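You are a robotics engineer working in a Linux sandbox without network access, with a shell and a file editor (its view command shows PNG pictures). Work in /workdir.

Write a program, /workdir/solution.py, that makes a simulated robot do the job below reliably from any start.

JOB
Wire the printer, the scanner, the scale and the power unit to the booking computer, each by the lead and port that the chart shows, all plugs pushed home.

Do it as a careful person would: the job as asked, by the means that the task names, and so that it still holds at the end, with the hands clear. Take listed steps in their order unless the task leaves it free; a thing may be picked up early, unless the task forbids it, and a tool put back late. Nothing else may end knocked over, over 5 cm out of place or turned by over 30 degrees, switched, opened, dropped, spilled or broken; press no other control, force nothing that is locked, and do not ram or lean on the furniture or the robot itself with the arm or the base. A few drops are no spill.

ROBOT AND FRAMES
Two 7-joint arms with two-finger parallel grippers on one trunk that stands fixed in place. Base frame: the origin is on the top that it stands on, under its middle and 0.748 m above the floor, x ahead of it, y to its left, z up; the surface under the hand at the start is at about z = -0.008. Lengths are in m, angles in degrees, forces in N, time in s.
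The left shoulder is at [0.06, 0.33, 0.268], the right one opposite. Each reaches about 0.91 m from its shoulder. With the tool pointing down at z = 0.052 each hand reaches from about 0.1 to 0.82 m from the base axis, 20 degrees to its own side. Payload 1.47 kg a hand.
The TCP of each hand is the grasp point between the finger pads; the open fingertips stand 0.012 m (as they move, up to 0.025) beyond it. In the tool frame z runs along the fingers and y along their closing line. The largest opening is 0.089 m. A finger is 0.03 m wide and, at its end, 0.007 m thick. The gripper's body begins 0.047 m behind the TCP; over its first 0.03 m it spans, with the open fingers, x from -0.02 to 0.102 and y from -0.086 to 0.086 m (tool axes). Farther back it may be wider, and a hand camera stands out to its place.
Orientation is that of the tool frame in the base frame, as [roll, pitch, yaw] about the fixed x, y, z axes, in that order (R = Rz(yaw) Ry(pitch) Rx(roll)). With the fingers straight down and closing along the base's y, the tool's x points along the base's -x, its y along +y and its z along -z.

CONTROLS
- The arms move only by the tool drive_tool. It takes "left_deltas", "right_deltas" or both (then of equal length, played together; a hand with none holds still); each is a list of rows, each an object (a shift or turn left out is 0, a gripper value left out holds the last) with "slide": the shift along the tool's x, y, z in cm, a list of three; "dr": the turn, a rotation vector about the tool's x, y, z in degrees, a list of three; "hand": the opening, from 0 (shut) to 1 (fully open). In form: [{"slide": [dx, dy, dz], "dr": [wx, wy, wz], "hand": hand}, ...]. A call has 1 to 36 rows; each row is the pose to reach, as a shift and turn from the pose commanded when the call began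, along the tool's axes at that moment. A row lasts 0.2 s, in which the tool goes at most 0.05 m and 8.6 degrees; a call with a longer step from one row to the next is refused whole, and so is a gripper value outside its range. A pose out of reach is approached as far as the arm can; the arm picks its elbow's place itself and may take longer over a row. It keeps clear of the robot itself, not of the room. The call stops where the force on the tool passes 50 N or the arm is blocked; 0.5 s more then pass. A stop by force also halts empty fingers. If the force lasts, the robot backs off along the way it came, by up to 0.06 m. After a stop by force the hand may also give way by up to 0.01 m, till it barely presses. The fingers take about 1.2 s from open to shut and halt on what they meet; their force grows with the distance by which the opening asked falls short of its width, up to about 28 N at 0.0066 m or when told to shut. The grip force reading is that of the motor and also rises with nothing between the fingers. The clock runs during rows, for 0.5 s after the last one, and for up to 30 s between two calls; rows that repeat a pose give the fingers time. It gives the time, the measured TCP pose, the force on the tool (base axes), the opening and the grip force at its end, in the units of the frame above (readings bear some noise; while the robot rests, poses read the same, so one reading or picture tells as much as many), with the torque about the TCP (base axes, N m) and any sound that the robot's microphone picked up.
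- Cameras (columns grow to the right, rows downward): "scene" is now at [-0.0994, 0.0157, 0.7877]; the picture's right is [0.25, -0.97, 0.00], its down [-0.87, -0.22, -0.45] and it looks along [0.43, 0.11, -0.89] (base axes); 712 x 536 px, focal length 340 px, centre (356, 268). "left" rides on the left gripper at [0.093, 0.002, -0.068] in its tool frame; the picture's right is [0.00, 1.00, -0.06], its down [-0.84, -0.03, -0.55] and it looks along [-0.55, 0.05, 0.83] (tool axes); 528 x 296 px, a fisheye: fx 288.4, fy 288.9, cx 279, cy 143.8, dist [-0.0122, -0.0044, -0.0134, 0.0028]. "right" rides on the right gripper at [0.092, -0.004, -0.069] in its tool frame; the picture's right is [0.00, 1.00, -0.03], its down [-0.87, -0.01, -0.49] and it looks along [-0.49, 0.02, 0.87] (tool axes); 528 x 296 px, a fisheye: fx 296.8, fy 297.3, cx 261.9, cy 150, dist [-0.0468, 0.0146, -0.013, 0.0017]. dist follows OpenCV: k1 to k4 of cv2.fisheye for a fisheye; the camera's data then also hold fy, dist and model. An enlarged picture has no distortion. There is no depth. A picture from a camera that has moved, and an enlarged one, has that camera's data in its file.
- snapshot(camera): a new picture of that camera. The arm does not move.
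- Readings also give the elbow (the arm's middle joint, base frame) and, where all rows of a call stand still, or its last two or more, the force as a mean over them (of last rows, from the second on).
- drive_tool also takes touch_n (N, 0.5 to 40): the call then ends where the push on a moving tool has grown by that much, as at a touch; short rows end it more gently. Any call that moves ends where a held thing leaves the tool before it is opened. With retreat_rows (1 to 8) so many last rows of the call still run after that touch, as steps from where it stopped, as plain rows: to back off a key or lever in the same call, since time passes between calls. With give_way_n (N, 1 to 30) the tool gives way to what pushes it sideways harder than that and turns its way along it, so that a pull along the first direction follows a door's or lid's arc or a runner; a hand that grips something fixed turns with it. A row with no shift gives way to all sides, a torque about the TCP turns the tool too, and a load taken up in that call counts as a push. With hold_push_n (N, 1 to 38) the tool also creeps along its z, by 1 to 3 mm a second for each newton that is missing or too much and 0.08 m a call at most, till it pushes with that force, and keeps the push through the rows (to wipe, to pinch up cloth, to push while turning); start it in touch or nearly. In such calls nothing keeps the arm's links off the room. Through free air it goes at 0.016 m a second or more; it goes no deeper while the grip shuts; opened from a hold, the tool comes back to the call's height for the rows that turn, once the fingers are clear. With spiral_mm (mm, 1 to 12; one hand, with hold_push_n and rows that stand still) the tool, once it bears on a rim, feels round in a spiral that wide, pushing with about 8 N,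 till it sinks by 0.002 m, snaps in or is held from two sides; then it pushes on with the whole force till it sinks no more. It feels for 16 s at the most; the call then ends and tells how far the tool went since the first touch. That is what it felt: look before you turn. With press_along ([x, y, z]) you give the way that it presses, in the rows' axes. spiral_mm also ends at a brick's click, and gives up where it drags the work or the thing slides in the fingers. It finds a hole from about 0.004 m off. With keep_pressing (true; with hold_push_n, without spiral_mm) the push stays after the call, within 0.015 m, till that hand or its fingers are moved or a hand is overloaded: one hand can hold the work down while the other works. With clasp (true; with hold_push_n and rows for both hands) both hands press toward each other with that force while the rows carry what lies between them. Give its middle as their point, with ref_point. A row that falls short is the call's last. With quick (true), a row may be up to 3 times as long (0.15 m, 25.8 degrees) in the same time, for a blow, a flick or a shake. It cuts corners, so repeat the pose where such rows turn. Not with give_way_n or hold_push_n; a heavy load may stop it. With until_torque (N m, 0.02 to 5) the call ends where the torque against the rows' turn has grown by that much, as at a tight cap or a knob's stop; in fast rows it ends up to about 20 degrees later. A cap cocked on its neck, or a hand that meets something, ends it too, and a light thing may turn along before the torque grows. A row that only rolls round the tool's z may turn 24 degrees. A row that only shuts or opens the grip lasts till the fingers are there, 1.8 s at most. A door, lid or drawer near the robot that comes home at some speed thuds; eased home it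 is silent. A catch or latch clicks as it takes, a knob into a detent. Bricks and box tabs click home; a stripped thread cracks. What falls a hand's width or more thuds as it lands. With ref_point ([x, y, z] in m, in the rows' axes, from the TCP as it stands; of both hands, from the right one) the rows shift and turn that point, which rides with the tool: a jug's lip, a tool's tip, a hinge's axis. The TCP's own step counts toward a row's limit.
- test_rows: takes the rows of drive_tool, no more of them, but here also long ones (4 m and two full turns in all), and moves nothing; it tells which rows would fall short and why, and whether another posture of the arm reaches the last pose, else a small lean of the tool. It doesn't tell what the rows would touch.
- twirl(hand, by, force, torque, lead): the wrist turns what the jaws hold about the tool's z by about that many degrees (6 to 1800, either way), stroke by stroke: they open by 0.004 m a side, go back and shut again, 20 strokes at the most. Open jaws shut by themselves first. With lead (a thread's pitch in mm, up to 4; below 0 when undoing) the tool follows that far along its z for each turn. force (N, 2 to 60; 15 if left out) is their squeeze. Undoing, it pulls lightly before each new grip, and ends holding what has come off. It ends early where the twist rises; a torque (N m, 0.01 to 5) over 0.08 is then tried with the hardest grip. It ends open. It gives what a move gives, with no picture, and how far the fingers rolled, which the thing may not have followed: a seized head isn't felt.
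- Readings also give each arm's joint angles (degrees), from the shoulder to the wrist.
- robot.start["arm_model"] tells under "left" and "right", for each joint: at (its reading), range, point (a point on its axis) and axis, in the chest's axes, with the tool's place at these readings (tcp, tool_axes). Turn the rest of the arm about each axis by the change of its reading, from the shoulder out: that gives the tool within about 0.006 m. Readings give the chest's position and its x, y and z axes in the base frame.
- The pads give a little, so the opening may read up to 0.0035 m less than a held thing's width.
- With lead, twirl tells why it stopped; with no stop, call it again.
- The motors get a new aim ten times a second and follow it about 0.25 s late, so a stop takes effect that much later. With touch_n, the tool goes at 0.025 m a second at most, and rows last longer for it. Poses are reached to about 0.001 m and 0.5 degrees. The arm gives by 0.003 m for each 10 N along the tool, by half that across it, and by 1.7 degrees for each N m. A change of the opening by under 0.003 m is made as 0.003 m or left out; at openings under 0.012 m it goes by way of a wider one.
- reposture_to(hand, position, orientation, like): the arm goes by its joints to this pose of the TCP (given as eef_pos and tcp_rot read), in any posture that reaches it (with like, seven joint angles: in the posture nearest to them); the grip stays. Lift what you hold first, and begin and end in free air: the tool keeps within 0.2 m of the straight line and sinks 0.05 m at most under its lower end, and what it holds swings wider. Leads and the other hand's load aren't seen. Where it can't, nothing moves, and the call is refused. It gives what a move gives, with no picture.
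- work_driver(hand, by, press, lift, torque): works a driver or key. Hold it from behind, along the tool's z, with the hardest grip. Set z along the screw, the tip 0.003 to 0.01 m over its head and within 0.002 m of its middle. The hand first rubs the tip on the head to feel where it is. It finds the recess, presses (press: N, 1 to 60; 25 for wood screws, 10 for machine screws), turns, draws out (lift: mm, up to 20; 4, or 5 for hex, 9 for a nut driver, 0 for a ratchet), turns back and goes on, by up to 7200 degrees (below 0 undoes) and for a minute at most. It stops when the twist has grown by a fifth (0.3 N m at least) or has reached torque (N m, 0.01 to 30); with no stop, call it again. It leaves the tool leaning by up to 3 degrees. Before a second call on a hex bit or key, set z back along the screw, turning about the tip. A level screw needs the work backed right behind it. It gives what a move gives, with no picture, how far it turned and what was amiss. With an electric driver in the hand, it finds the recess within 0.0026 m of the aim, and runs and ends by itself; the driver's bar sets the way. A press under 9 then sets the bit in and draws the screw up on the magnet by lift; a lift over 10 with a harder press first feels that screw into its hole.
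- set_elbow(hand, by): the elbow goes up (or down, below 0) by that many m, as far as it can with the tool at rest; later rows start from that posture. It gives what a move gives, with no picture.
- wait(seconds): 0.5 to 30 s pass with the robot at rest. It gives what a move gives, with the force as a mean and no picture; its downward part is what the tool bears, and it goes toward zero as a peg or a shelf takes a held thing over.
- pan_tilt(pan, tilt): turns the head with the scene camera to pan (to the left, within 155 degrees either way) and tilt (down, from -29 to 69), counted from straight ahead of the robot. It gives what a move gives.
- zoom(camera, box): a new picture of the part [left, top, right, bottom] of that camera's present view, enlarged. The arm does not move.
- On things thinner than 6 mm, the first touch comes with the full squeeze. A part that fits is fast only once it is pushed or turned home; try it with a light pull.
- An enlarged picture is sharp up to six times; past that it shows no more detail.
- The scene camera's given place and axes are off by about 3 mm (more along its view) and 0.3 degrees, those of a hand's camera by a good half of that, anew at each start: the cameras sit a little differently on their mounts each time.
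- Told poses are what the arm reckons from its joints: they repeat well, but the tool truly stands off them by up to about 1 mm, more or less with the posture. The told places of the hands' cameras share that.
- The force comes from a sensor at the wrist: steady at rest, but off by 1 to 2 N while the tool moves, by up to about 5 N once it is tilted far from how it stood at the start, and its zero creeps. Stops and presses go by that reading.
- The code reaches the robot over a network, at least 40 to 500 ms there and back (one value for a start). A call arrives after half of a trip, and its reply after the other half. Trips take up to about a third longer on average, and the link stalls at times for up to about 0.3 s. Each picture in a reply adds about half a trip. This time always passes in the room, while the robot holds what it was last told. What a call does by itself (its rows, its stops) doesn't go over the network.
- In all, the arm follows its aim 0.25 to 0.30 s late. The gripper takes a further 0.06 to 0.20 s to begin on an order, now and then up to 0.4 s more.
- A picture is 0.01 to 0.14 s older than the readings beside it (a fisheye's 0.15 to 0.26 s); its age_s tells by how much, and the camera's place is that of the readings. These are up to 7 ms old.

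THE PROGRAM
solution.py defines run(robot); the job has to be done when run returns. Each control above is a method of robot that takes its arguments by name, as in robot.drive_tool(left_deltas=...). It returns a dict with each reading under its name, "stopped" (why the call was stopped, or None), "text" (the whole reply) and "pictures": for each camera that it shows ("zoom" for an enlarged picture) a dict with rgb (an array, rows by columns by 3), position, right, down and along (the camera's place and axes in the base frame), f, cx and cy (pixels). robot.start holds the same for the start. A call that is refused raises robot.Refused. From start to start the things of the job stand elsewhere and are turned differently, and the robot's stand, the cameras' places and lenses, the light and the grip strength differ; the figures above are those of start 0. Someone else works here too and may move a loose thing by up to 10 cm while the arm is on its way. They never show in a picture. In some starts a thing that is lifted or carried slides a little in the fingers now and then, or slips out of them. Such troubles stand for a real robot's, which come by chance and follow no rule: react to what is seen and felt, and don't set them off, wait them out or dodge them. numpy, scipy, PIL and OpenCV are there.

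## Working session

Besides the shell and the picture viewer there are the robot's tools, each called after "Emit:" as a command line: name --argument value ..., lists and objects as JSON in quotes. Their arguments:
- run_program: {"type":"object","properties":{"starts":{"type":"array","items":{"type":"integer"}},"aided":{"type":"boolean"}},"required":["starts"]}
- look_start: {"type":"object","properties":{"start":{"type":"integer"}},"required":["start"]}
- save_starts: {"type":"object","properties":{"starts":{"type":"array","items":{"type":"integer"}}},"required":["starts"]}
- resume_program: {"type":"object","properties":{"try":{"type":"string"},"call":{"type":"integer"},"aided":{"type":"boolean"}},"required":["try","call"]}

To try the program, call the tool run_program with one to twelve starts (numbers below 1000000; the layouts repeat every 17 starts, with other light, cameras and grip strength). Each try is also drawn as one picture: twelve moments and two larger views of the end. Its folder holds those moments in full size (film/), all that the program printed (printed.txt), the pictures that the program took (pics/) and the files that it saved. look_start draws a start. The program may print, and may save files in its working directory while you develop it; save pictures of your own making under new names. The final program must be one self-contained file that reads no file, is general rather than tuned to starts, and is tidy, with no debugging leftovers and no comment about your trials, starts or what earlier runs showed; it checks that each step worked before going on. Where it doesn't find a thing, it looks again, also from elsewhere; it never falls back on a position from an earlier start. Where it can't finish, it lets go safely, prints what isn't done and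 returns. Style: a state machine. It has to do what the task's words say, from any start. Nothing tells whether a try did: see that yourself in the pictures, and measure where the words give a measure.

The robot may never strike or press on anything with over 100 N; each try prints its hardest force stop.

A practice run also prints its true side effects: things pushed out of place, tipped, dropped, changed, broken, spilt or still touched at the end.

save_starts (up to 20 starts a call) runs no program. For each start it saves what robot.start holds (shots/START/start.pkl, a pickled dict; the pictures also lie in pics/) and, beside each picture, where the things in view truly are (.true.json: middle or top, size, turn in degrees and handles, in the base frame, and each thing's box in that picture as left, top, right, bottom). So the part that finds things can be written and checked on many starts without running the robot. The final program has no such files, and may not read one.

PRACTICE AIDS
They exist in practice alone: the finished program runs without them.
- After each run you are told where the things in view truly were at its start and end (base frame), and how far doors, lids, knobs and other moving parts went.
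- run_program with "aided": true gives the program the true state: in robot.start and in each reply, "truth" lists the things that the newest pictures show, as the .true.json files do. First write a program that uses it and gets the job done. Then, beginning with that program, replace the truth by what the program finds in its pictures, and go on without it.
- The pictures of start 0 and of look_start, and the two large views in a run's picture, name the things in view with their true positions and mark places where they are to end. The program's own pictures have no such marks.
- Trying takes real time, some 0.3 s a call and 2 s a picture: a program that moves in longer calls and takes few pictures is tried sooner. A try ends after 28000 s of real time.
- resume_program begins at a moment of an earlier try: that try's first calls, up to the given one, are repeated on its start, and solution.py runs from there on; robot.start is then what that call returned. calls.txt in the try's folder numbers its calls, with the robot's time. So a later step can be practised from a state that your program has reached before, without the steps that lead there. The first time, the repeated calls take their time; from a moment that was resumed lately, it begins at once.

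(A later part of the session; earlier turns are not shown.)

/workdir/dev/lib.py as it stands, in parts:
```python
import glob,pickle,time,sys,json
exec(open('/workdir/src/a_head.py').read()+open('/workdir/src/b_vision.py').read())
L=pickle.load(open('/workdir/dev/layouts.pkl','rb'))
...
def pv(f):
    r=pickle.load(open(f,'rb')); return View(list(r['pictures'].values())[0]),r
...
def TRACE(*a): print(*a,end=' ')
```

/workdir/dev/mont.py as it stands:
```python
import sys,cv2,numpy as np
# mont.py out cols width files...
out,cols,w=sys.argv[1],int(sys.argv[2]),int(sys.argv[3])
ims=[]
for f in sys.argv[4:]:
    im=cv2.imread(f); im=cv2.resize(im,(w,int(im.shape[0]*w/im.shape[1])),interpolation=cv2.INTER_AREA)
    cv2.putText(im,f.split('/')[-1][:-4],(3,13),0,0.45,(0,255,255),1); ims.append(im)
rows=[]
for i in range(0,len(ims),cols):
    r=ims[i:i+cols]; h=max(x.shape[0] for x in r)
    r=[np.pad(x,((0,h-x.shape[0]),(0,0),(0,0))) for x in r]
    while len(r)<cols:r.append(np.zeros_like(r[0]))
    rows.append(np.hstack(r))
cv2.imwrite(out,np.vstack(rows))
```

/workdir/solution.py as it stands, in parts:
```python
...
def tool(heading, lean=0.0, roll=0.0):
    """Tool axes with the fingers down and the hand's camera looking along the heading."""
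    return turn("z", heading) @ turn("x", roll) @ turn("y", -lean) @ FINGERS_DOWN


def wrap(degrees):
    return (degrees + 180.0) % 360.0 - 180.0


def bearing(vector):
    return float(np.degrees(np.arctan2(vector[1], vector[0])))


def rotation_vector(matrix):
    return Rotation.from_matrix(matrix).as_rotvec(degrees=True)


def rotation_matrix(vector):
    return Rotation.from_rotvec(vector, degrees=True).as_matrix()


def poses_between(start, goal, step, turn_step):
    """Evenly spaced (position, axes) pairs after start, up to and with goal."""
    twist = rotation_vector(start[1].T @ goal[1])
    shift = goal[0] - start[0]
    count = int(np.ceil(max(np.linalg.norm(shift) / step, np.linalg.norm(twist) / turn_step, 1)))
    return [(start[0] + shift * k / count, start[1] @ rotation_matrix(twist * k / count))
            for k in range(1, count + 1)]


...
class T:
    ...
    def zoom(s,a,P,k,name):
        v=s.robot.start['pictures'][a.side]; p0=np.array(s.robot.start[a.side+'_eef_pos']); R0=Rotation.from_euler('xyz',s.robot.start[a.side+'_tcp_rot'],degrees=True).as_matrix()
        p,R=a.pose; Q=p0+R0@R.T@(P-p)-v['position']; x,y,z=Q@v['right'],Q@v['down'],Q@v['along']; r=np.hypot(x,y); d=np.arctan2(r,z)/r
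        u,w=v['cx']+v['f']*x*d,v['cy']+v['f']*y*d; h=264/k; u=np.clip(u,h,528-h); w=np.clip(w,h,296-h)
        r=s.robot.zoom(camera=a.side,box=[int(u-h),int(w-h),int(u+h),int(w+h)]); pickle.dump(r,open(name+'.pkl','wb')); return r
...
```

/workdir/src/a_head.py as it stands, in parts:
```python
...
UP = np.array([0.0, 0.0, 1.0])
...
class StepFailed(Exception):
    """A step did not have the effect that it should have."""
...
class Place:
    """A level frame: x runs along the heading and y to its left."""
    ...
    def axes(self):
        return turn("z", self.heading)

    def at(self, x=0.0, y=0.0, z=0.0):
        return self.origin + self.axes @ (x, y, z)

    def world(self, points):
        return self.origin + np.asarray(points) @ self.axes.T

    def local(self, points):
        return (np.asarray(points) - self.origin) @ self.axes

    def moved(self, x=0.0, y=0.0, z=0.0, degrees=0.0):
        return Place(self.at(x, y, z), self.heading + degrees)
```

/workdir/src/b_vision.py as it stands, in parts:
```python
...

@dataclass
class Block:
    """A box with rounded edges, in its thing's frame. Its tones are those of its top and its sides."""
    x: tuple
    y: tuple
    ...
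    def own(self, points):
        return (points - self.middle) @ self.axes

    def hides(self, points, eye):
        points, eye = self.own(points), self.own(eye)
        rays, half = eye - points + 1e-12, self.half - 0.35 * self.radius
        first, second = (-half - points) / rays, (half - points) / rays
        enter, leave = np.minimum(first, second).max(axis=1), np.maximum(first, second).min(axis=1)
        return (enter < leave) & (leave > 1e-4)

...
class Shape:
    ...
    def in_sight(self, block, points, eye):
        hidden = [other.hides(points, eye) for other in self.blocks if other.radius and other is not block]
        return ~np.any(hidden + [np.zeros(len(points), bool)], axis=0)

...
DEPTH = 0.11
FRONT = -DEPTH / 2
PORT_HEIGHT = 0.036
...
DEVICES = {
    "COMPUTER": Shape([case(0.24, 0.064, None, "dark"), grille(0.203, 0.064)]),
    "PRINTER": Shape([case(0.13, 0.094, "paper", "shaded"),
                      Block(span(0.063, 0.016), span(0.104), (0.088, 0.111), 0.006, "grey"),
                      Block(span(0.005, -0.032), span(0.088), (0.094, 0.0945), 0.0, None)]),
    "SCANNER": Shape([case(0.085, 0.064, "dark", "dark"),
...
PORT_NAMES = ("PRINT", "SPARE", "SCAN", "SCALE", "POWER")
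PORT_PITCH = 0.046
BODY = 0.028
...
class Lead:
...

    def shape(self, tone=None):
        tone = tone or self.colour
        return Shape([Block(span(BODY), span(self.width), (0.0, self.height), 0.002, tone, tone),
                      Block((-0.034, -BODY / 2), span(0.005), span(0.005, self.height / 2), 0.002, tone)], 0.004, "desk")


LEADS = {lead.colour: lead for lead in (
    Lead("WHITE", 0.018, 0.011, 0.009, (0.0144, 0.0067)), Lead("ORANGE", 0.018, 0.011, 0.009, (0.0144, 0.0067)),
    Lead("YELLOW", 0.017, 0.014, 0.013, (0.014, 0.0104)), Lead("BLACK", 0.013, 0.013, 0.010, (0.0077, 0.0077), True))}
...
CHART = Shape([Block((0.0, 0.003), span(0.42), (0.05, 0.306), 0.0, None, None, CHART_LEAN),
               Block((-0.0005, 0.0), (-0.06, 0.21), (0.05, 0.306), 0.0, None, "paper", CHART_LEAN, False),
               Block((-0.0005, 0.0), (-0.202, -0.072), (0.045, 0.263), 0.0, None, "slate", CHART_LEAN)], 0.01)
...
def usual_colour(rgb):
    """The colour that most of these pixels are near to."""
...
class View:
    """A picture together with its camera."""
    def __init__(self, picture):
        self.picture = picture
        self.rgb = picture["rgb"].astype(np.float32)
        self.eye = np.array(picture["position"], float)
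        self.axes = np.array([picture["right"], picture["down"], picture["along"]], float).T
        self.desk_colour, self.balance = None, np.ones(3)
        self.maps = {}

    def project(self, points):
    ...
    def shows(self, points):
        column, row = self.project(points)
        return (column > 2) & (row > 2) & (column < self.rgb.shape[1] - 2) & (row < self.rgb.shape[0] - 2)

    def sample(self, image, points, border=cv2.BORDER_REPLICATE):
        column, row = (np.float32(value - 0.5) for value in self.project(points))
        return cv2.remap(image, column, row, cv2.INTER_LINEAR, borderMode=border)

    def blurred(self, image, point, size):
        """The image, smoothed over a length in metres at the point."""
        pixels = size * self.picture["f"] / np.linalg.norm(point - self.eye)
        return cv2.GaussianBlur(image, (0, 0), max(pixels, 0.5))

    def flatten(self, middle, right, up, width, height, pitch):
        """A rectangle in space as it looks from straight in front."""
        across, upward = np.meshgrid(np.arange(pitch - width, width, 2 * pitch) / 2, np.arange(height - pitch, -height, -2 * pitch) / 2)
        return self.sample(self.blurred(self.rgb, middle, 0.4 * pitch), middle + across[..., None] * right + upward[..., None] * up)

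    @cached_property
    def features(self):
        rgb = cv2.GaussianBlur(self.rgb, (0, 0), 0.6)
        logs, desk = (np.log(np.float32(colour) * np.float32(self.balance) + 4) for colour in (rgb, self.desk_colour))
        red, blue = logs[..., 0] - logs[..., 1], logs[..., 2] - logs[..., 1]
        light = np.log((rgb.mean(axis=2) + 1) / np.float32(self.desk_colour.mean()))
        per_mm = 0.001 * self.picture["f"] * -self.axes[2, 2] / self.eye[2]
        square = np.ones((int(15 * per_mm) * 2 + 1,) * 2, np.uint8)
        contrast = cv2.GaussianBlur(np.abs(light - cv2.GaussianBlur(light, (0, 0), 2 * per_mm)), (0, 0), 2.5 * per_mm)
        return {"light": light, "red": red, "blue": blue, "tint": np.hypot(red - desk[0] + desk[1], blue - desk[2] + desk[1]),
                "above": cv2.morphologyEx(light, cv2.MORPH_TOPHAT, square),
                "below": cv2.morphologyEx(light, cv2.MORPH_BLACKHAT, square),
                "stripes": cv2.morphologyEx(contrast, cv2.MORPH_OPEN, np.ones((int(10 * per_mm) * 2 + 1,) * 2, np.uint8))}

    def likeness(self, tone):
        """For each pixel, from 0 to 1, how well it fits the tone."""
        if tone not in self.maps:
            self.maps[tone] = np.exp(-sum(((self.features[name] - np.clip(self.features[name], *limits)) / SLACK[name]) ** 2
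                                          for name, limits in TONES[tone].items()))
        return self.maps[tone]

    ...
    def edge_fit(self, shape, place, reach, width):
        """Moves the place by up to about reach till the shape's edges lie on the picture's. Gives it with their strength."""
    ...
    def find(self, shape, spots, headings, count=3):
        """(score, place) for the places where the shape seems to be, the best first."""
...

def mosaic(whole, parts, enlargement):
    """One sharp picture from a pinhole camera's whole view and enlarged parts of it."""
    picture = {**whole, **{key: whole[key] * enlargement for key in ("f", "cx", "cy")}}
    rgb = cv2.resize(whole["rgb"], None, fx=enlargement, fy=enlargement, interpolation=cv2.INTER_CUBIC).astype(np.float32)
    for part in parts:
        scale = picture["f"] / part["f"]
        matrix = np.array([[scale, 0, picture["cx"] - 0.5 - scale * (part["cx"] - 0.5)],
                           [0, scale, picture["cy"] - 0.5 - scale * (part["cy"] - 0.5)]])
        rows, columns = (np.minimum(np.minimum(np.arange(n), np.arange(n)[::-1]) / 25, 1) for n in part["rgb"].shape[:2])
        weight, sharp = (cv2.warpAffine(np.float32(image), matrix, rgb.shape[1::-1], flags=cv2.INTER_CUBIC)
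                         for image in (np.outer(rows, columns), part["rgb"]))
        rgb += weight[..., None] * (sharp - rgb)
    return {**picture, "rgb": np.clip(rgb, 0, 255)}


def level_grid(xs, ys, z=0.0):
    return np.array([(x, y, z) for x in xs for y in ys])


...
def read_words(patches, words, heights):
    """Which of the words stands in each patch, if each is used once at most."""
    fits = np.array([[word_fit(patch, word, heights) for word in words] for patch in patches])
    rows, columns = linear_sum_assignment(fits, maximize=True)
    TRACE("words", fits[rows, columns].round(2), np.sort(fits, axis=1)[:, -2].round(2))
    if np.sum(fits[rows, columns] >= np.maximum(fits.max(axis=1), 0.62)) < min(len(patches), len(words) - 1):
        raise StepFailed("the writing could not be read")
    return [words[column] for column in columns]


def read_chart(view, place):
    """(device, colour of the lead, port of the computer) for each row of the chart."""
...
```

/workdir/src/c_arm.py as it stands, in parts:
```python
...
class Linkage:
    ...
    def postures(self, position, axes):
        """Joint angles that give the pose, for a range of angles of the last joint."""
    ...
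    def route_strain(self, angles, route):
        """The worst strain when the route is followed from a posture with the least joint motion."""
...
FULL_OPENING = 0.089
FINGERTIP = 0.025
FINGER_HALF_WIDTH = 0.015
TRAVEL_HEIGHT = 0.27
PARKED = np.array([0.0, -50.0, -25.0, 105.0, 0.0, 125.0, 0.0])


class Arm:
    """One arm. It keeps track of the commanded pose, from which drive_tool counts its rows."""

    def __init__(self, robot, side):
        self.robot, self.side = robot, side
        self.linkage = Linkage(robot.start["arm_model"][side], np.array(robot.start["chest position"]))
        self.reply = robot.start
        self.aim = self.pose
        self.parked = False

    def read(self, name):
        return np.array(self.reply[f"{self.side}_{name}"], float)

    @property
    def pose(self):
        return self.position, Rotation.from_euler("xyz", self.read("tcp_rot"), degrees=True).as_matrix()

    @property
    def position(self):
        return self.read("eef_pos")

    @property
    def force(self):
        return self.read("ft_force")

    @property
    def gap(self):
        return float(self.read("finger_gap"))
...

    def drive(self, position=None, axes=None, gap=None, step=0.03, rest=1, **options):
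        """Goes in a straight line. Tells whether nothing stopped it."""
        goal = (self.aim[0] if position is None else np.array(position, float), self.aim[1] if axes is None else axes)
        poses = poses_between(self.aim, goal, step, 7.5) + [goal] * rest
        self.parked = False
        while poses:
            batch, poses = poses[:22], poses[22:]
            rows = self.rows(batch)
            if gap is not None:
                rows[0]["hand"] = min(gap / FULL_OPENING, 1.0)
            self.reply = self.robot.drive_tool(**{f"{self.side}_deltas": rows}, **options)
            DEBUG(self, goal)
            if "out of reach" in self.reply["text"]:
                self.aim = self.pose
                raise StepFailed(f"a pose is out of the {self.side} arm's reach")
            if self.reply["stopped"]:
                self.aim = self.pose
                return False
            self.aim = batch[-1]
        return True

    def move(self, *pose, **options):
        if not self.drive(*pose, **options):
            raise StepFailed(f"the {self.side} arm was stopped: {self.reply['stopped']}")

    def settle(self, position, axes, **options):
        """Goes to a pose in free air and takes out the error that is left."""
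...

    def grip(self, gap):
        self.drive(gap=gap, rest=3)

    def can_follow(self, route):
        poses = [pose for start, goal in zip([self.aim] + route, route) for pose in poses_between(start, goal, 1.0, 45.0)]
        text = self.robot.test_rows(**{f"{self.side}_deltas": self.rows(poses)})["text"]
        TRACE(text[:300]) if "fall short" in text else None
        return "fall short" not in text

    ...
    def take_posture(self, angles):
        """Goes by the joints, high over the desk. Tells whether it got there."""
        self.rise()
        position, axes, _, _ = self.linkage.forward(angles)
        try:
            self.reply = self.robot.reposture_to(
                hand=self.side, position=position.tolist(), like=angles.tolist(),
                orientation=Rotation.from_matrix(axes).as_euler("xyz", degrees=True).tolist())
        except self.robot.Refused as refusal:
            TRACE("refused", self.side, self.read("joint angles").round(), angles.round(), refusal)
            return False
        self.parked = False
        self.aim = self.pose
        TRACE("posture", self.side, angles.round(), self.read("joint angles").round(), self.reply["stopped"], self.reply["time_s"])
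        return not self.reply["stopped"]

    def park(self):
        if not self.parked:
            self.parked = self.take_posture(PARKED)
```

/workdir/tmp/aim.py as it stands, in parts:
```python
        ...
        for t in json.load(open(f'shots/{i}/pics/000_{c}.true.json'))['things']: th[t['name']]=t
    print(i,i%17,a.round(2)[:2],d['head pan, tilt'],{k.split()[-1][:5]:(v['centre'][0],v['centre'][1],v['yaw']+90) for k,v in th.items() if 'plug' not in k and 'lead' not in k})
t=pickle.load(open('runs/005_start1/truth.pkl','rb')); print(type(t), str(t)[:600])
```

```bash
cd /workdir; python dev/mont.py tmp/a.png 3 528 runs/009_start0/pics/{008_right,017_right,038_right,049_right,088_right,124_left}.png runs/006_start0/pics/030_zoom.png
```

```text
(no output)
```

View /workdir/tmp/a.png

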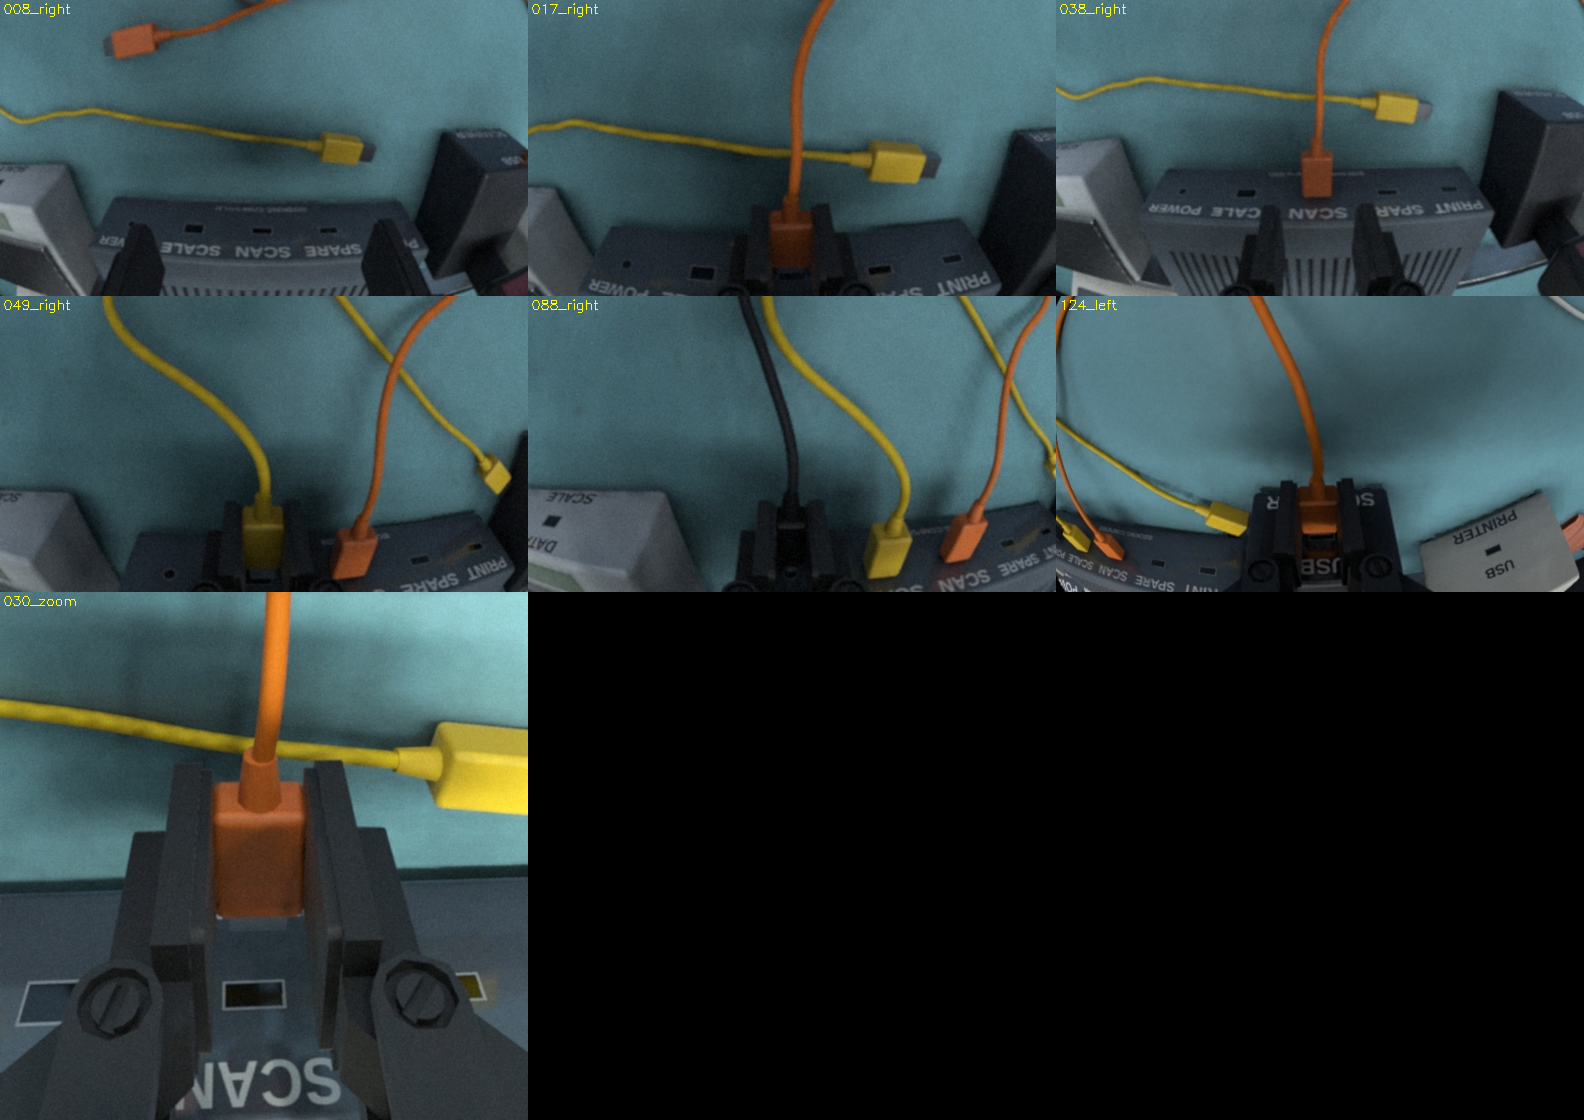

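```bash
cd /workdir; cat >> src/b_vision.py <<'E'


def port_fit(view, port, lead, reach):
    """How strongly the rim of the lead's port shows, for shifts of its place along the front. Gives both."""
    half = np.array(lead.port) / 2 - 0.0006
    if lead.round_port:
        across = np.array([(np.cos(angle), np.sin(angle)) for angle in np.radians(np.arange(-41, 319, 360 / 40))])
        rim = across * half
    else:
        across = np.repeat([(1, 0), (0, 1), (-1, 0), (0, -1)], 10, axis=0)
        rim = (across + across[:, ::-1] * np.tile(np.linspace(-0.85, 0.85, 10), 4)[:, None]) * half
    shifts = level_grid(*(np.arange(-limit, limit + 1e-6, 0.0002) for limit in reach))[:, [2, 0, 1]]
    light = view.blurred(np.log(view.rgb.mean(axis=2) + 6), port.origin, 0.0002)
    on_rim, in_hole = (view.sample(light, port.world(np.insert(rim + offset * across, 0, 0, axis=1) + shifts[:, None]))
                       for offset in (0.0003, -0.0006))
    sides = np.tanh((on_rim - in_hole) / 0.3).reshape(len(shifts), 4, -1).mean(axis=2)
    return (sides.mean(axis=1) + sides.min(axis=1)) / 2, shifts


def find_port(view, port, lead, reach):
    """The shift from the supposed place of a port to the real one, in its own axes."""
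    fits, shifts = port_fit(view, port, lead, reach)
    TRACE("port", round(fits.max(), 2), (shifts[fits.argmax()] * 1000).round(1))
    if fits.max() < 0.3:
        raise StepFailed("a port is not where it should be")
    return shifts[fits > 0.95 * fits.max()].mean(axis=0)
E
cat > tmp/t10.py <<'E'
exec(open('dev/lib.py').read())
for n,dev,c in (('comp','COMPUTER','ORANGE'),('scale','SCALE','YELLOW'),('power','POWER UNIT','BLACK'),('scan','SCANNER','ORANGE'),('prn','PRINTER','WHITE')):
    v,r=pv(f'runs/014_start22/{n}_z.pkl'); t=L[5]['booking computer']
    row=Place(np.array([t[0],t[1],-.006]),t[2]); y={'comp':0,'scale':-.22,'power':-.36,'scan':.1925,'prn':.33}[n]
    p=row.moved(FRONT,y,PORT_HEIGHT); print(n,p.local(v.eye).round(3),v.axes[:,2].round(2),v.picture['f'],end=' ')
    try: print(find_port(v,p,LEADS[c],(.012,.015)))
    except StepFailed: print('fail')
    if n=='comp':
        s=find_port(v,p,LEADS[c],(.012,.015)); p=p.moved(*s)
        cv2.imwrite('tmp/a.png',v.flatten(p.origin,-p.axes[:,1],UP,.25,.07,.0002)[...,::-1])
        pa=[v.flatten(p.at(0,k*PORT_PITCH,.018),-p.axes[:,1],UP,.052,.02,.0004) for k in (2,1,0,-1,-2)]
        try: print(read_words(pa,PORT_NAMES,range(15,25)))
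        except StepFailed: print('fail')
E
python tmp/t10.py
```

```text
comp [-0.102 -0.004  0.149] [ 0.5  -0.1  -0.86] 428.9 port 0.98 [ 0.  -2.2 -2.2] [ 0.      -0.00224 -0.0022 ]
port 0.98 [ 0.  -2.2 -2.2] words [0.79 0.88 0.91 0.89 0.7 ] [0.52 0.64 0.65 0.6  0.46] ['PRINT', 'SPARE', 'SCAN', 'SCALE', 'POWER']
scale [-0.11  -0.016  0.15 ] [ 0.5  -0.06 -0.86] 426.2 port 0.91 [  0.   -4.8 -13.4] [ 0.     -0.0048 -0.0133]
power [-0.108 -0.004  0.149] [ 0.5  -0.09 -0.86] 430.9 port 0.97 [  0.   -1.4 -10.6] [ 0.         -0.0013     -0.01065714]
scan [-0.108 -0.003  0.15 ] [ 0.5  -0.1  -0.86] 425.8 port 0.97 [  0.    1.6 -12. ] [ 0.          0.00168571 -0.01194286]
prn [-0.107  0.009  0.155] [ 0.46 -0.06 -0.88] 467.4 port 0.98 [ 0.   5.6 -3. ] [ 0.          0.00577143 -0.0031    ][ WARN:0@0.624] global loadsave.cpp:1063 imwrite_ Unsupported depth image for selected encoder is fallbacked to CV_8U.
```

```bash
cd /workdir; cat > src/d_cameras.py <<'E'
# ---------------------------------------------------------------- cameras

class Cameras:
    """Takes the pictures and evens out the cameras' colours and mounting errors."""

    def __init__(self, robot):
        self.robot = robot
        self.first = {name: View(picture) for name, picture in robot.start["pictures"].items()}
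        head = self.first["scene"]
        self.middle = (head.eye - head.axes[:, 2] * head.eye[2] / head.axes[2, 2])[1]
        self.errors = {"left": np.zeros(3), "right": np.zeros(3)}
        self.desk_colour = None

    def enlarge(self, name, point, size):
        half, whole = np.array(size) / 2, self.first[name]
        middle = np.clip(point, half, whole.rgb.shape[1::-1] - half)
        return self.robot.zoom(camera=name, box=[int(edge) for edge in np.r_[middle - half, middle + half]])["pictures"]["zoom"]

    def overview(self, with_chart=False):
        whole = View(self.robot.snapshot(camera="scene")["pictures"]["scene"])
        points = [(0.62, self.middle - 0.08, 0.13)] * with_chart + [(0.36, self.middle + y, 0.0) for y in (0.32, -0.44, -0.04)]
        size = np.array(whole.rgb.shape[1::-1]) / 2.8
        view = View(mosaic(whole.picture, [self.enlarge("scene", whole.project(np.array(point)), size) for point in points], 3))
        view.desk_colour = usual_colour(view.flatten((0.32, self.middle, 0.0), *np.eye(3)[:2], 0.14, 0.8, 0.005))
        pixels = view.rgb[::4, ::4].reshape(-1, 3)
        white = pixels[(pixels.mean(axis=1) > 1.15 * view.desk_colour.mean()) & (pixels.max(axis=1) < 250)
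                       & (pixels.min(axis=1) > 0.7 * pixels.max(axis=1))]
        if len(white):
            view.balance = OFF_WHITE / np.median(white / white[:, 1:2], axis=0)
        self.desk_colour = view.desk_colour * view.balance
        return view

    def close_up(self, arm, point=None, size=280):
        """What the hand's camera sees: all of it, or a square of that many pixels round a point."""
        position, axes = arm.pose
        if point is None:
            picture = self.robot.snapshot(camera=arm.side)["pictures"][arm.side]
        else:
            as_at_first = arm.first_pose[0] + arm.first_pose[1] @ axes.T @ (point - position)
            picture = self.enlarge(arm.side, self.first[arm.side].project(as_at_first), (size, size))
        view = View({**picture, "position": np.array(picture["position"]) + axes @ self.errors[arm.side]})
        desk = level_grid(np.arange(0.1, 0.39, 0.01), self.middle + np.arange(-0.6, 0.45, 0.01))
        desk = desk[view.shows(desk)]
        view.desk_colour = usual_colour(view.sample(view.rgb, desk[None]) if len(desk) > 100 else view.rgb)
        view.balance = self.desk_colour / view.desk_colour * view.desk_colour[1] / self.desk_colour[1]
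        return view

    def calibrate(self, arm):
        """Corrects the place of the hand's camera by where it sees the shut fingers against the bare desk."""
        position, axes = arm.pose
        corner = position + axes @ (FINGER_HALF_WIDTH, 0.0, FINGERTIP)
        view, pitch = self.close_up(arm, corner, 120), 0.0001
        light = np.log(view.flatten(corner, axes[:, 1], -axes[:, 2], 0.04, 0.04, pitch).mean(axis=2) + 6)
        model = np.pad(np.zeros((50, 140), np.float32), ((0, 20), (20, 20)), constant_values=1)
        _, fit, _, (column, row) = cv2.minMaxLoc(cv2.matchTemplate(light, model, cv2.TM_CCOEFF_NORMED))
        error = -pitch * np.array([0, column + 90 - 200, row + 50 - 200])
        sight = axes.T @ (corner - view.eye)
        TRACE("calibrate", arm.side, round(fit, 2), (error * 1000).round(1))
        SAVE("calib", view, arm.pose)
        if fit > 0.5 and np.linalg.norm(error) < 0.008:
            self.errors[arm.side] += error - sight * (error @ sight) / (sight @ sight)


E
cat > src/e_job.py <<'E'
# ---------------------------------------------------------------- the job

RAIL_HEIGHT = 0.05
TRIES = 8
SLOTS = {"COMPUTER": 0.0, "SCALE": -0.22, "SCANNER": 0.1925, "PRINTER": 0.33, "POWER UNIT": -0.36}
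# Where a device is gripped: the TCP's x and z in the device's frame, the hand's turns against it, and the width there.
HOLDS = {"PRINTER": (0.016, 0.118, (-90, 90), 0.063), "SCANNER": (0.031, 0.155, (180, 0), 0.072),
         "POWER UNIT": (0.0, 0.062, (180, 0), 0.080), "SCALE": (0.016, 0.085, (90, -90), 0.070)}


@dataclass(eq=False)
class Device:
    """It is done when it stands against the rail, which then takes the push of the plugs."""
    name: str
    place: Place = None
    done: bool = False
    failures: int = 0

    @property
    def shape(self):
        return DEVICES[self.name]


@dataclass(eq=False)
class Port:
    """It is done when its plug is home. side is 1 for the left one of a lead's two ports and -1 for the right one."""
    device: Device
    lead: Lead
    side: int
    label: str = None
    offset: float = 0.0
    partner: "Port" = None
    done: bool = False
    failures: int = 0

    @property
    def place(self):
        return self.device.place.moved(FRONT, self.offset, PORT_HEIGHT)


class Job:
    """A state machine: each state is a method that returns the next state, and a failed step leads to recover."""

    def __init__(self, robot):
        self.robot = robot
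        self.arms = [Arm(robot, side) for side in ("left", "right")]
        self.arm = self.arms[0]
        self.cameras = Cameras(robot)
        self.devices = {name: Device(name) for name in SLOTS}
        self.ports = []
        self.desk = 0.0
        self.row = None
        self.view = None
        self.viewpoint = 0
        self.task = None
        self.plug = None
        self.route = []
        self.way_back = []
        self.mirages = []
        self.setbacks = 0

    def run(self):
        state = self.survey
        while state:
            STATE(self, state)
            try:
                state = state()
            except (StepFailed, self.robot.Refused) as failure:
                print(f"{state.__name__}: {failure}")
                self.setbacks += 1
                state = self.finish if self.setbacks > 8 * TRIES else self.recover
                state = state if not ABORT(self) else self.finish

    # ------------------------------------------------------------ states: getting to know the desk

    def survey(self):
        """Finds the devices and reads the chart."""
        self.look_from_above(with_chart=True)
        spots = level_grid(np.arange(0.4, 0.7, 0.01), self.devices["COMPUTER"].place.origin[1] + np.arange(-0.4, 0.4, 0.01))
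        found = self.view.find(CHART, spots, np.arange(-18, 19, 6))
        if not found:
            raise StepFailed("the chart is not in sight")
        for name, colour, label in read_chart(self.view, found[0][1]):
            side = int(np.sign(SLOTS[name]))
            outer = Port(self.devices[name], LEADS[colour], side)
            outer.partner = Port(self.devices["COMPUTER"], LEADS[colour], -side, label, partner=outer)
            self.ports += [outer, outer.partner]
        return self.feel_desk

    def feel_desk(self):
        """Each hand touches a bare spot, which gives the desk's height, and checks its camera there."""
        spot = self.bare_spots(level_grid(np.arange(0.2, 0.33, 0.01), np.arange(-0.12, 0.13, 0.01)))[0]
        heights = []
        for arm, heading in zip(self.arms, (0.0, 0.0)):
            self.begin([[(spot + z * UP, tool(heading)) for z in (0.1, 0.02)]], [arm])
            arm.move(spot + 0.055 * UP, gap=0.0, rest=2)
            self.cameras.calibrate(arm)
            heights.append(arm.touch(-0.06 * UP)[2] - FINGERTIP)
        TRACE("desk", np.round(heights, 4))
        if np.ptp(heights) > 0.0035:
            raise StepFailed("the hands disagree about the desk's height")
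        self.desk = np.mean(heights)
        self.row = self.devices["COMPUTER"].place
        return self.choose

    def choose(self):
        """Looks at how things stand and takes up the next task."""
        self.look_from_above()
        for device in self.devices.values():
            if not device.done and device.failures < TRIES:
                self.task = device
                return self.lift_device if self.far_from_slot(device) else self.seat_device
        ports = [port for port in self.ports if port.device.done and not port.done and port.failures < TRIES]
        if not ports:
            return self.finish
        loose = {colour: self.loose_plugs(self.view, LEADS[colour]) for colour in {port.lead.colour for port in ports}}
        options = [(port, self.plug_for(port, loose[port.lead.colour])) for port in ports]
        self.task, self.plug = min(options, key=lambda option: self.difficulty(*option, options))
        TRACE("options", [(p.lead.colour[0] + p.device.name[0], round(self.difficulty(p, q, options), 1)) for p, q in options])
        return self.approach_plug if self.plug else self.search_plug

    # ------------------------------------------------------------ states: standing the devices against the rail

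    def lift_device(self):
        """Lifts a device just clear of the desk and sets it down square in front of the rail."""
        device = self.task
        x, z, turns, width = HOLDS[device.name]

        def route(degrees):
            return [(place.at(x, 0, z), tool(place.heading + degrees)) for place in self.way_to_slot(device)]

        turns = [degrees for degrees in turns if self.clearance(route(degrees)[-1], FULL_OPENING, device) > 0.0] or turns
        degrees = turns[self.begin([route(degrees) for degrees in turns])]
        arm = self.arm
        arm.grip(FULL_OPENING)
        self.look_at_device(device)
        (grasp, axes), *carry, end = route(degrees)
        arm.move((*grasp[:2], TRAVEL_HEIGHT), axes)
        arm.settle(grasp + 0.04 * UP, axes)
        arm.move(grasp, touch_n=8)
        arm.grip(0.0)
        if abs(arm.gap - width + 0.001) > 0.005:
            raise StepFailed(f"the {device.name} is not in the fingers")
        self.way_back = [(grasp, axes)]
        for pose in carry:
            arm.move(*pose, step=0.01, turn_step=4.0)
            self.way_back.append(pose)
        self.way_back = [end]
        self.put_down(FULL_OPENING)
        device.place = self.way_to_slot(device)[-1]
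        return self.seat_device

    def seat_device(self):
        """Pushes a device back till it bears on the rail. That also tells just where its front is."""
        device = self.task
        wide = device.name == "COMPUTER"
        plugged = any(port.done for port in self.ports if port.device is device)
        offsets = (0.069, -0.069, 0.069) if wide else (-0.026 * np.sign(SLOTS[device.name]) * plugged,)
        place = device.place
        self.begin([[(place.at(-0.04, 0, TRAVEL_HEIGHT), tool(place.heading))]
                    + [(place.at(FRONT - 0.04, y, 0.05), tool(place.heading, 10)) for y in offsets]])
        self.arm.grip(FULL_OPENING)
        self.look_at_device(device)
        if self.far_from_slot(device):
            raise StepFailed(f"the {device.name} is not in front of its place")
        points = [self.press_front(device.place.moved(FRONT, y, 0.027)) for y in offsets][-2:]
        heading = bearing(points[1] - points[0]) - 90 if wide else self.row.heading
        place = Place(device.place.origin, heading)
        device.place = place.moved(place.local(points[-1])[0] - FRONT)
        if wide:
            self.row = device.place
        TRACE("seated", device.name, (self.row.local(device.place.origin) * 1000).round(1), round(heading, 2))
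        if abs(self.row.local(device.place.origin)[0]) > 0.005:
            raise StepFailed(f"the {device.name} does not stand against the rail")
        return self.find_ports

    def find_ports(self):
        """Finds the ports on a seated device and reads the computer's labels."""
        device, arm = self.task, self.arm
        ports = [port for port in self.ports if port.device is device]
        arm.move(device.place.at(FRONT - 0.035, 0, 0.15), tool(device.place.heading), gap=FULL_OPENING, rest=3)
        view = self.cameras.close_up(arm, device.place.at(FRONT, 0, PORT_HEIGHT), 296)
        if device.name == "COMPUTER" and not any(port.done for port in ports):
            front, offsets = self.cameras.close_up(arm), PORT_PITCH * np.arange(2, -3, -1)
            labels = read_words([front.flatten(device.place.at(FRONT, y, 0.054), -device.place.axes[:, 1], UP, 0.056, 0.02, 0.0004)
                                 for y in offsets], PORT_NAMES, range(15, 25))
            for port in ports:
                port.offset = offsets[labels.index(port.label)]
        free = [port for port in ports if not port.done]
        if free:
            port = min(free, key=lambda port: abs(port.offset))
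            device.place = device.place.moved(y=find_port(view, port.place, port.lead, (0.015, 0.006))[1])
        device.done = True
        return self.choose

    # ------------------------------------------------------------ states: fetching a plug

    def search_plug(self):
        """Looks with a hand's camera for a plug that the head cannot see, first round the arms' bases."""
        port = self.task
        expected = port.place.origin[1] + 0.1 * port.side
        for y in sorted((0.56, 0.28, 0.0, -0.28, -0.56, -0.8), key=lambda y: abs(y - expected))[:3]:
            try:
                self.begin([[(np.array([0.3, y, TRAVEL_HEIGHT]), tool(heading))] for heading in range(0, 360, 90)])
            except StepFailed:
                continue
            self.arm.grip(FULL_OPENING)
            self.plug = self.plug_for(port, self.loose_plugs(self.cameras.close_up(self.arm), port.lead))
            if self.plug:
                return self.approach_plug
        self.mirages = []
        raise StepFailed(f"a {port.lead.colour} plug is not in sight")

    def approach_plug(self):
        """Goes over the plug, looks at it closely and decides whether the fingers have room round it."""
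        if not self.has_room(self.plug):
            return self.draw_plug_out
        try:
            self.begin([self.way_to_port()])
        except StepFailed:
            return self.shift_plug
        self.look_at_plug()
        if not self.has_room(self.plug):
            return self.draw_plug_out
        self.route = self.way_to_port()
        return self.fetch_plug

    def draw_plug_out(self):
        """Puts the fingertips on a plug that lies too near a device and slides it into the open."""
        self.task.failures += 0.5
        away = self.row.axes @ (-0.065, 0, 0)
        poses = [(self.plug.at(z=self.task.lead.height + FINGERTIP), tool(self.row.heading + degrees)) for degrees in (0, -20, 20)]
        self.begin([[pose, (pose[0] + away, pose[1])] for pose in poses[:1] + [p for p in poses[1:] if self.clearance(p, 0.0) > 0.015]])
        arm = self.arm
        self.look_at_plug()
        position, axes = self.plug.at(z=self.task.lead.height + FINGERTIP), arm.aim[1]
        for _ in range(5):
            if self.clearance((position, axes), 0.0) < 0.004:
                position = position + 0.03 * away
        arm.move((*position[:2], arm.aim[0][2]), gap=0.0)
        arm.move(position + 0.012 * UP, touch_n=8)
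        top = arm.touch(-0.02 * UP)
        arm.move(top - 0.0013 * UP)
        arm.drive(arm.aim[0] + away, step=0.005, touch_n=15)
        return self.choose

    def shift_plug(self):
        """Lays a plug from which no arm gets to the port on a bare spot nearer to it."""
        port = self.task
        port.failures += 0.5
        spots = self.bare_spots(port.place.world(level_grid(np.arange(-0.17, -0.09, 0.01), port.side * np.arange(-0.04, 0.07, 0.01), -PORT_HEIGHT)))
        goals = [Place(spots[0], port.place.heading + share * self.turn_to_port()) for share in (0.4, 0.7, 1.0)]
        goal = goals[self.begin([self.way_to(goal) for goal in goals])]
        self.look_at_plug()
        self.route = self.way_to(goal)
        self.pick_and_carry()
        self.way_back = self.route[-1:]
        self.put_down(port.lead.opening)
        return self.choose

    def fetch_plug(self):
        """Brings the plug in front of its port, a little lower."""
        self.pick_and_carry()
        self.arm.move(*self.route[-1], touch_n=6)
        return self.aim_plug

    # ------------------------------------------------------------ states: plugging in

    def aim_plug(self):
        """Touches the front with the plug's tip, which tells how far it stands out, and finds the port above it."""
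        port, arm = self.task, self.arm
        place = port.place
        arm.settle(*self.route[-1])
        touching = arm.touch(0.026 * place.axes[:, 0])
        stands_out = -place.local(touching)[0] - port.lead.tip - FINGER_HALF_WIDTH
        arm.settle(touching - 0.0015 * place.axes[:, 0], tool(place.heading))
        view = self.cameras.close_up(arm, place.at(-0.01, 0, -0.012), 130)
        SAVE("aim", view, arm.pose, place.origin, place.heading, port.lead.colour, touching, self.grip_height, arm.reply.get("truth"))
        TRACE("stands out", round(stands_out * 1000, 1))
        if not 0.0005 < stands_out < 0.013:
            raise StepFailed("the plug has slid in the fingers")
        shift = find_port(view, place, port.lead, (0.007, 0.005))
        self.mouth = Place(place.at(place.local(touching)[0], shift[1], self.grip_height - port.lead.height / 2), place.heading)
        return self.push_plug

    def push_plug(self):
        """Pushes the plug in. Where its tip meets the rim, it tries again a little to one side."""
        for y, z in PROBES:
            if self.press_in(self.mouth.moved(0, y, z)):
                TRACE("in at", y, z)
                return self.release_plug
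        raise StepFailed("the plug does not go into its port")

    def release_plug(self):
        """Tries the plug with a light pull and lets go of it."""
        arm, lead, forward = self.arm, self.task.lead, self.mouth.axes[:, 0]
        arm.move(*arm.pose, rest=2)
        for _ in range(20):
            if (arm.force - self.free_force) @ forward > 2.0:
                break
            arm.move(arm.aim[0] - 0.0005 * forward)
        TRACE("pull", ((arm.force - self.free_force) @ self.mouth.axes).round(1), (self.mouth.local(arm.position) * 1000).round(1))
        if self.mouth.local(arm.position)[0] < lead.tip - 0.002:
            raise StepFailed("the plug does not hold in its port")
        arm.move(*arm.pose)
        self.way_back = []
        arm.grip(lead.opening)
        arm.move(arm.aim[0] + 0.03 * UP - 0.004 * forward, step=0.01)
        self.task.done = True
        return self.choose

    # ------------------------------------------------------------ states: setbacks and the end

    def recover(self):
        """Puts down what is held, and goes on with a new look at the desk."""
        if self.task:
            self.task.failures += 1
        else:
            self.viewpoint += 1
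        if self.way_back:
            self.put_down(self.arm.gap + 0.012)
        elif self.arm.gap > 0.003:
            self.arm.grip(self.arm.gap + 0.012)
        return self.choose if self.row else self.feel_desk if self.ports else self.survey

    def finish(self):
        for arm in self.arms:
            try:
                arm.park()
            except (StepFailed, self.robot.Refused) as failure:
                print(f"The {arm.side} arm is not parked: {failure}")
        left = [f"the {port.lead.colour} lead at the {port.device.name}" for port in self.ports if not port.done]
        print("Not done: all the wiring." if not self.ports else f"Not done: {', '.join(left)}." if left else "All plugs are home.")

    # ------------------------------------------------------------ looking

    def look_from_above(self, with_chart=False):
        """Takes a picture of the whole desk and finds the devices in it. One that has been moved is seated anew."""
        self.task = None
        swing, pan = VIEWPOINTS[self.viewpoint % len(VIEWPOINTS)]
        for arm in sorted(self.arms, key=lambda arm: arm is not self.arm):
            arm.park(swing)
        if self.viewpoint:
            self.robot.pan_tilt(pan=self.robot.start["head pan, tilt"][0] + pan, tilt=self.robot.start["head pan, tilt"][1])
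        self.view = self.cameras.overview(with_chart)
        anywhere = level_grid(np.arange(0.24, 0.7, 0.01), self.cameras.middle + np.arange(-0.75, 0.7, 0.01), self.desk)
        for device in self.devices.values():
            place = device.place and self.view.best(device.shape, np.array([[*device.place.origin[:2], self.desk]]), [device.place.heading], 0.2)
            place = place or self.view.best(device.shape, anywhere, np.arange(-84, 85, 12), 0.15)
            if not place:
                raise StepFailed(f"the {device.name} is not in sight")
            if not device.done or np.linalg.norm(place.origin - device.place.origin) > 0.028 or abs(place.heading - device.place.heading) > 6:
                TRACE("moved", device.name, device.place, place) if device.done else None
                device.place, device.done = place, False

    def look_at_device(self, device):
        steps = np.arange(-0.1, 0.101, 0.01)
        view = self.cameras.close_up(self.arm)
        place = view.best(device.shape, device.place.world(level_grid(steps, steps)), device.place.heading + np.arange(-24, 25, 12), 0.08)
        SAVE("device", view, device.name, device.place.origin, device.place.heading)
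        if not place:
            raise StepFailed(f"the {device.name} is no longer there")
        place, _ = view.edge_fit(device.shape, place, 0.001, 0.001)
        TRACE("look", device.name, (device.place.local(place.origin)[:2] * 1000).round(1), round(place.heading - device.place.heading, 1))
        device.place = place

    def look_at_plug(self):
        """Lowers the hand over the plug and finds it anew."""
        arm, lead = self.arm, self.task.lead
        arm.move(self.plug.at(z=0.15), gap=FULL_OPENING / 2, rest=2)
        self.close_view = view = self.cameras.close_up(arm, self.plug.origin)
        found = [place for score, place in self.loose_plugs(view, lead) if score > 0.25]
        SAVE("plug", view, lead.colour, self.plug.origin, self.plug.heading)
        if not found:
            self.mirages.append(self.plug.origin)
            raise StepFailed(f"no {lead.colour} plug lies there")
        place, _ = view.edge_fit(lead.shape(), found[0], 0.0006, 0.0006)
        turned, self.plug, old = abs(wrap(place.heading - self.plug.heading)), place, self.plug
        TRACE("plug", (old.local(place.origin)[:2] * 1000).round(1), round(turned, 1), TRUTH(self))
        if turned > 20:
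            raise StepFailed(f"the {lead.colour} plug lies otherwise than it seemed")

    def loose_plugs(self, view, lead):
        """(score, place) for the lead's plugs that lie on the desk, the likeliest first."""
        spots = level_grid(np.arange(-0.05, 0.55, 0.003), self.cameras.middle + np.arange(-0.75, 0.7, 0.003), self.desk)
        spots = spots[view.shows(spots + lead.height * UP)]
        column, row = view.project(spots + lead.height * UP)
        spots = spots[cv2.erode(view.likeness(lead.colour), view.square(0.005))[row.astype(int), column.astype(int)] > 0.3]
        for device in self.devices.values():
            spots = spots[device.shape.in_sight(None, device.place.local(spots + lead.height * UP), device.place.local(view.eye))]
        taken = [port.place.at(-0.005, 0, -PORT_HEIGHT) for port in self.ports if port.done and port.lead is lead]
        for point in taken + self.mirages:
            spots = spots[np.linalg.norm(spots - point, axis=1) > 0.03]
        return view.find(lead.shape(), spots, np.arange(-180, 180, 15), 5)

    def plug_for(self, port, found):
        """Of the plugs found, the one for this port: a lead's left end goes to the left one of its ports."""
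        sure = [place for score, place in found if score > 0.3]
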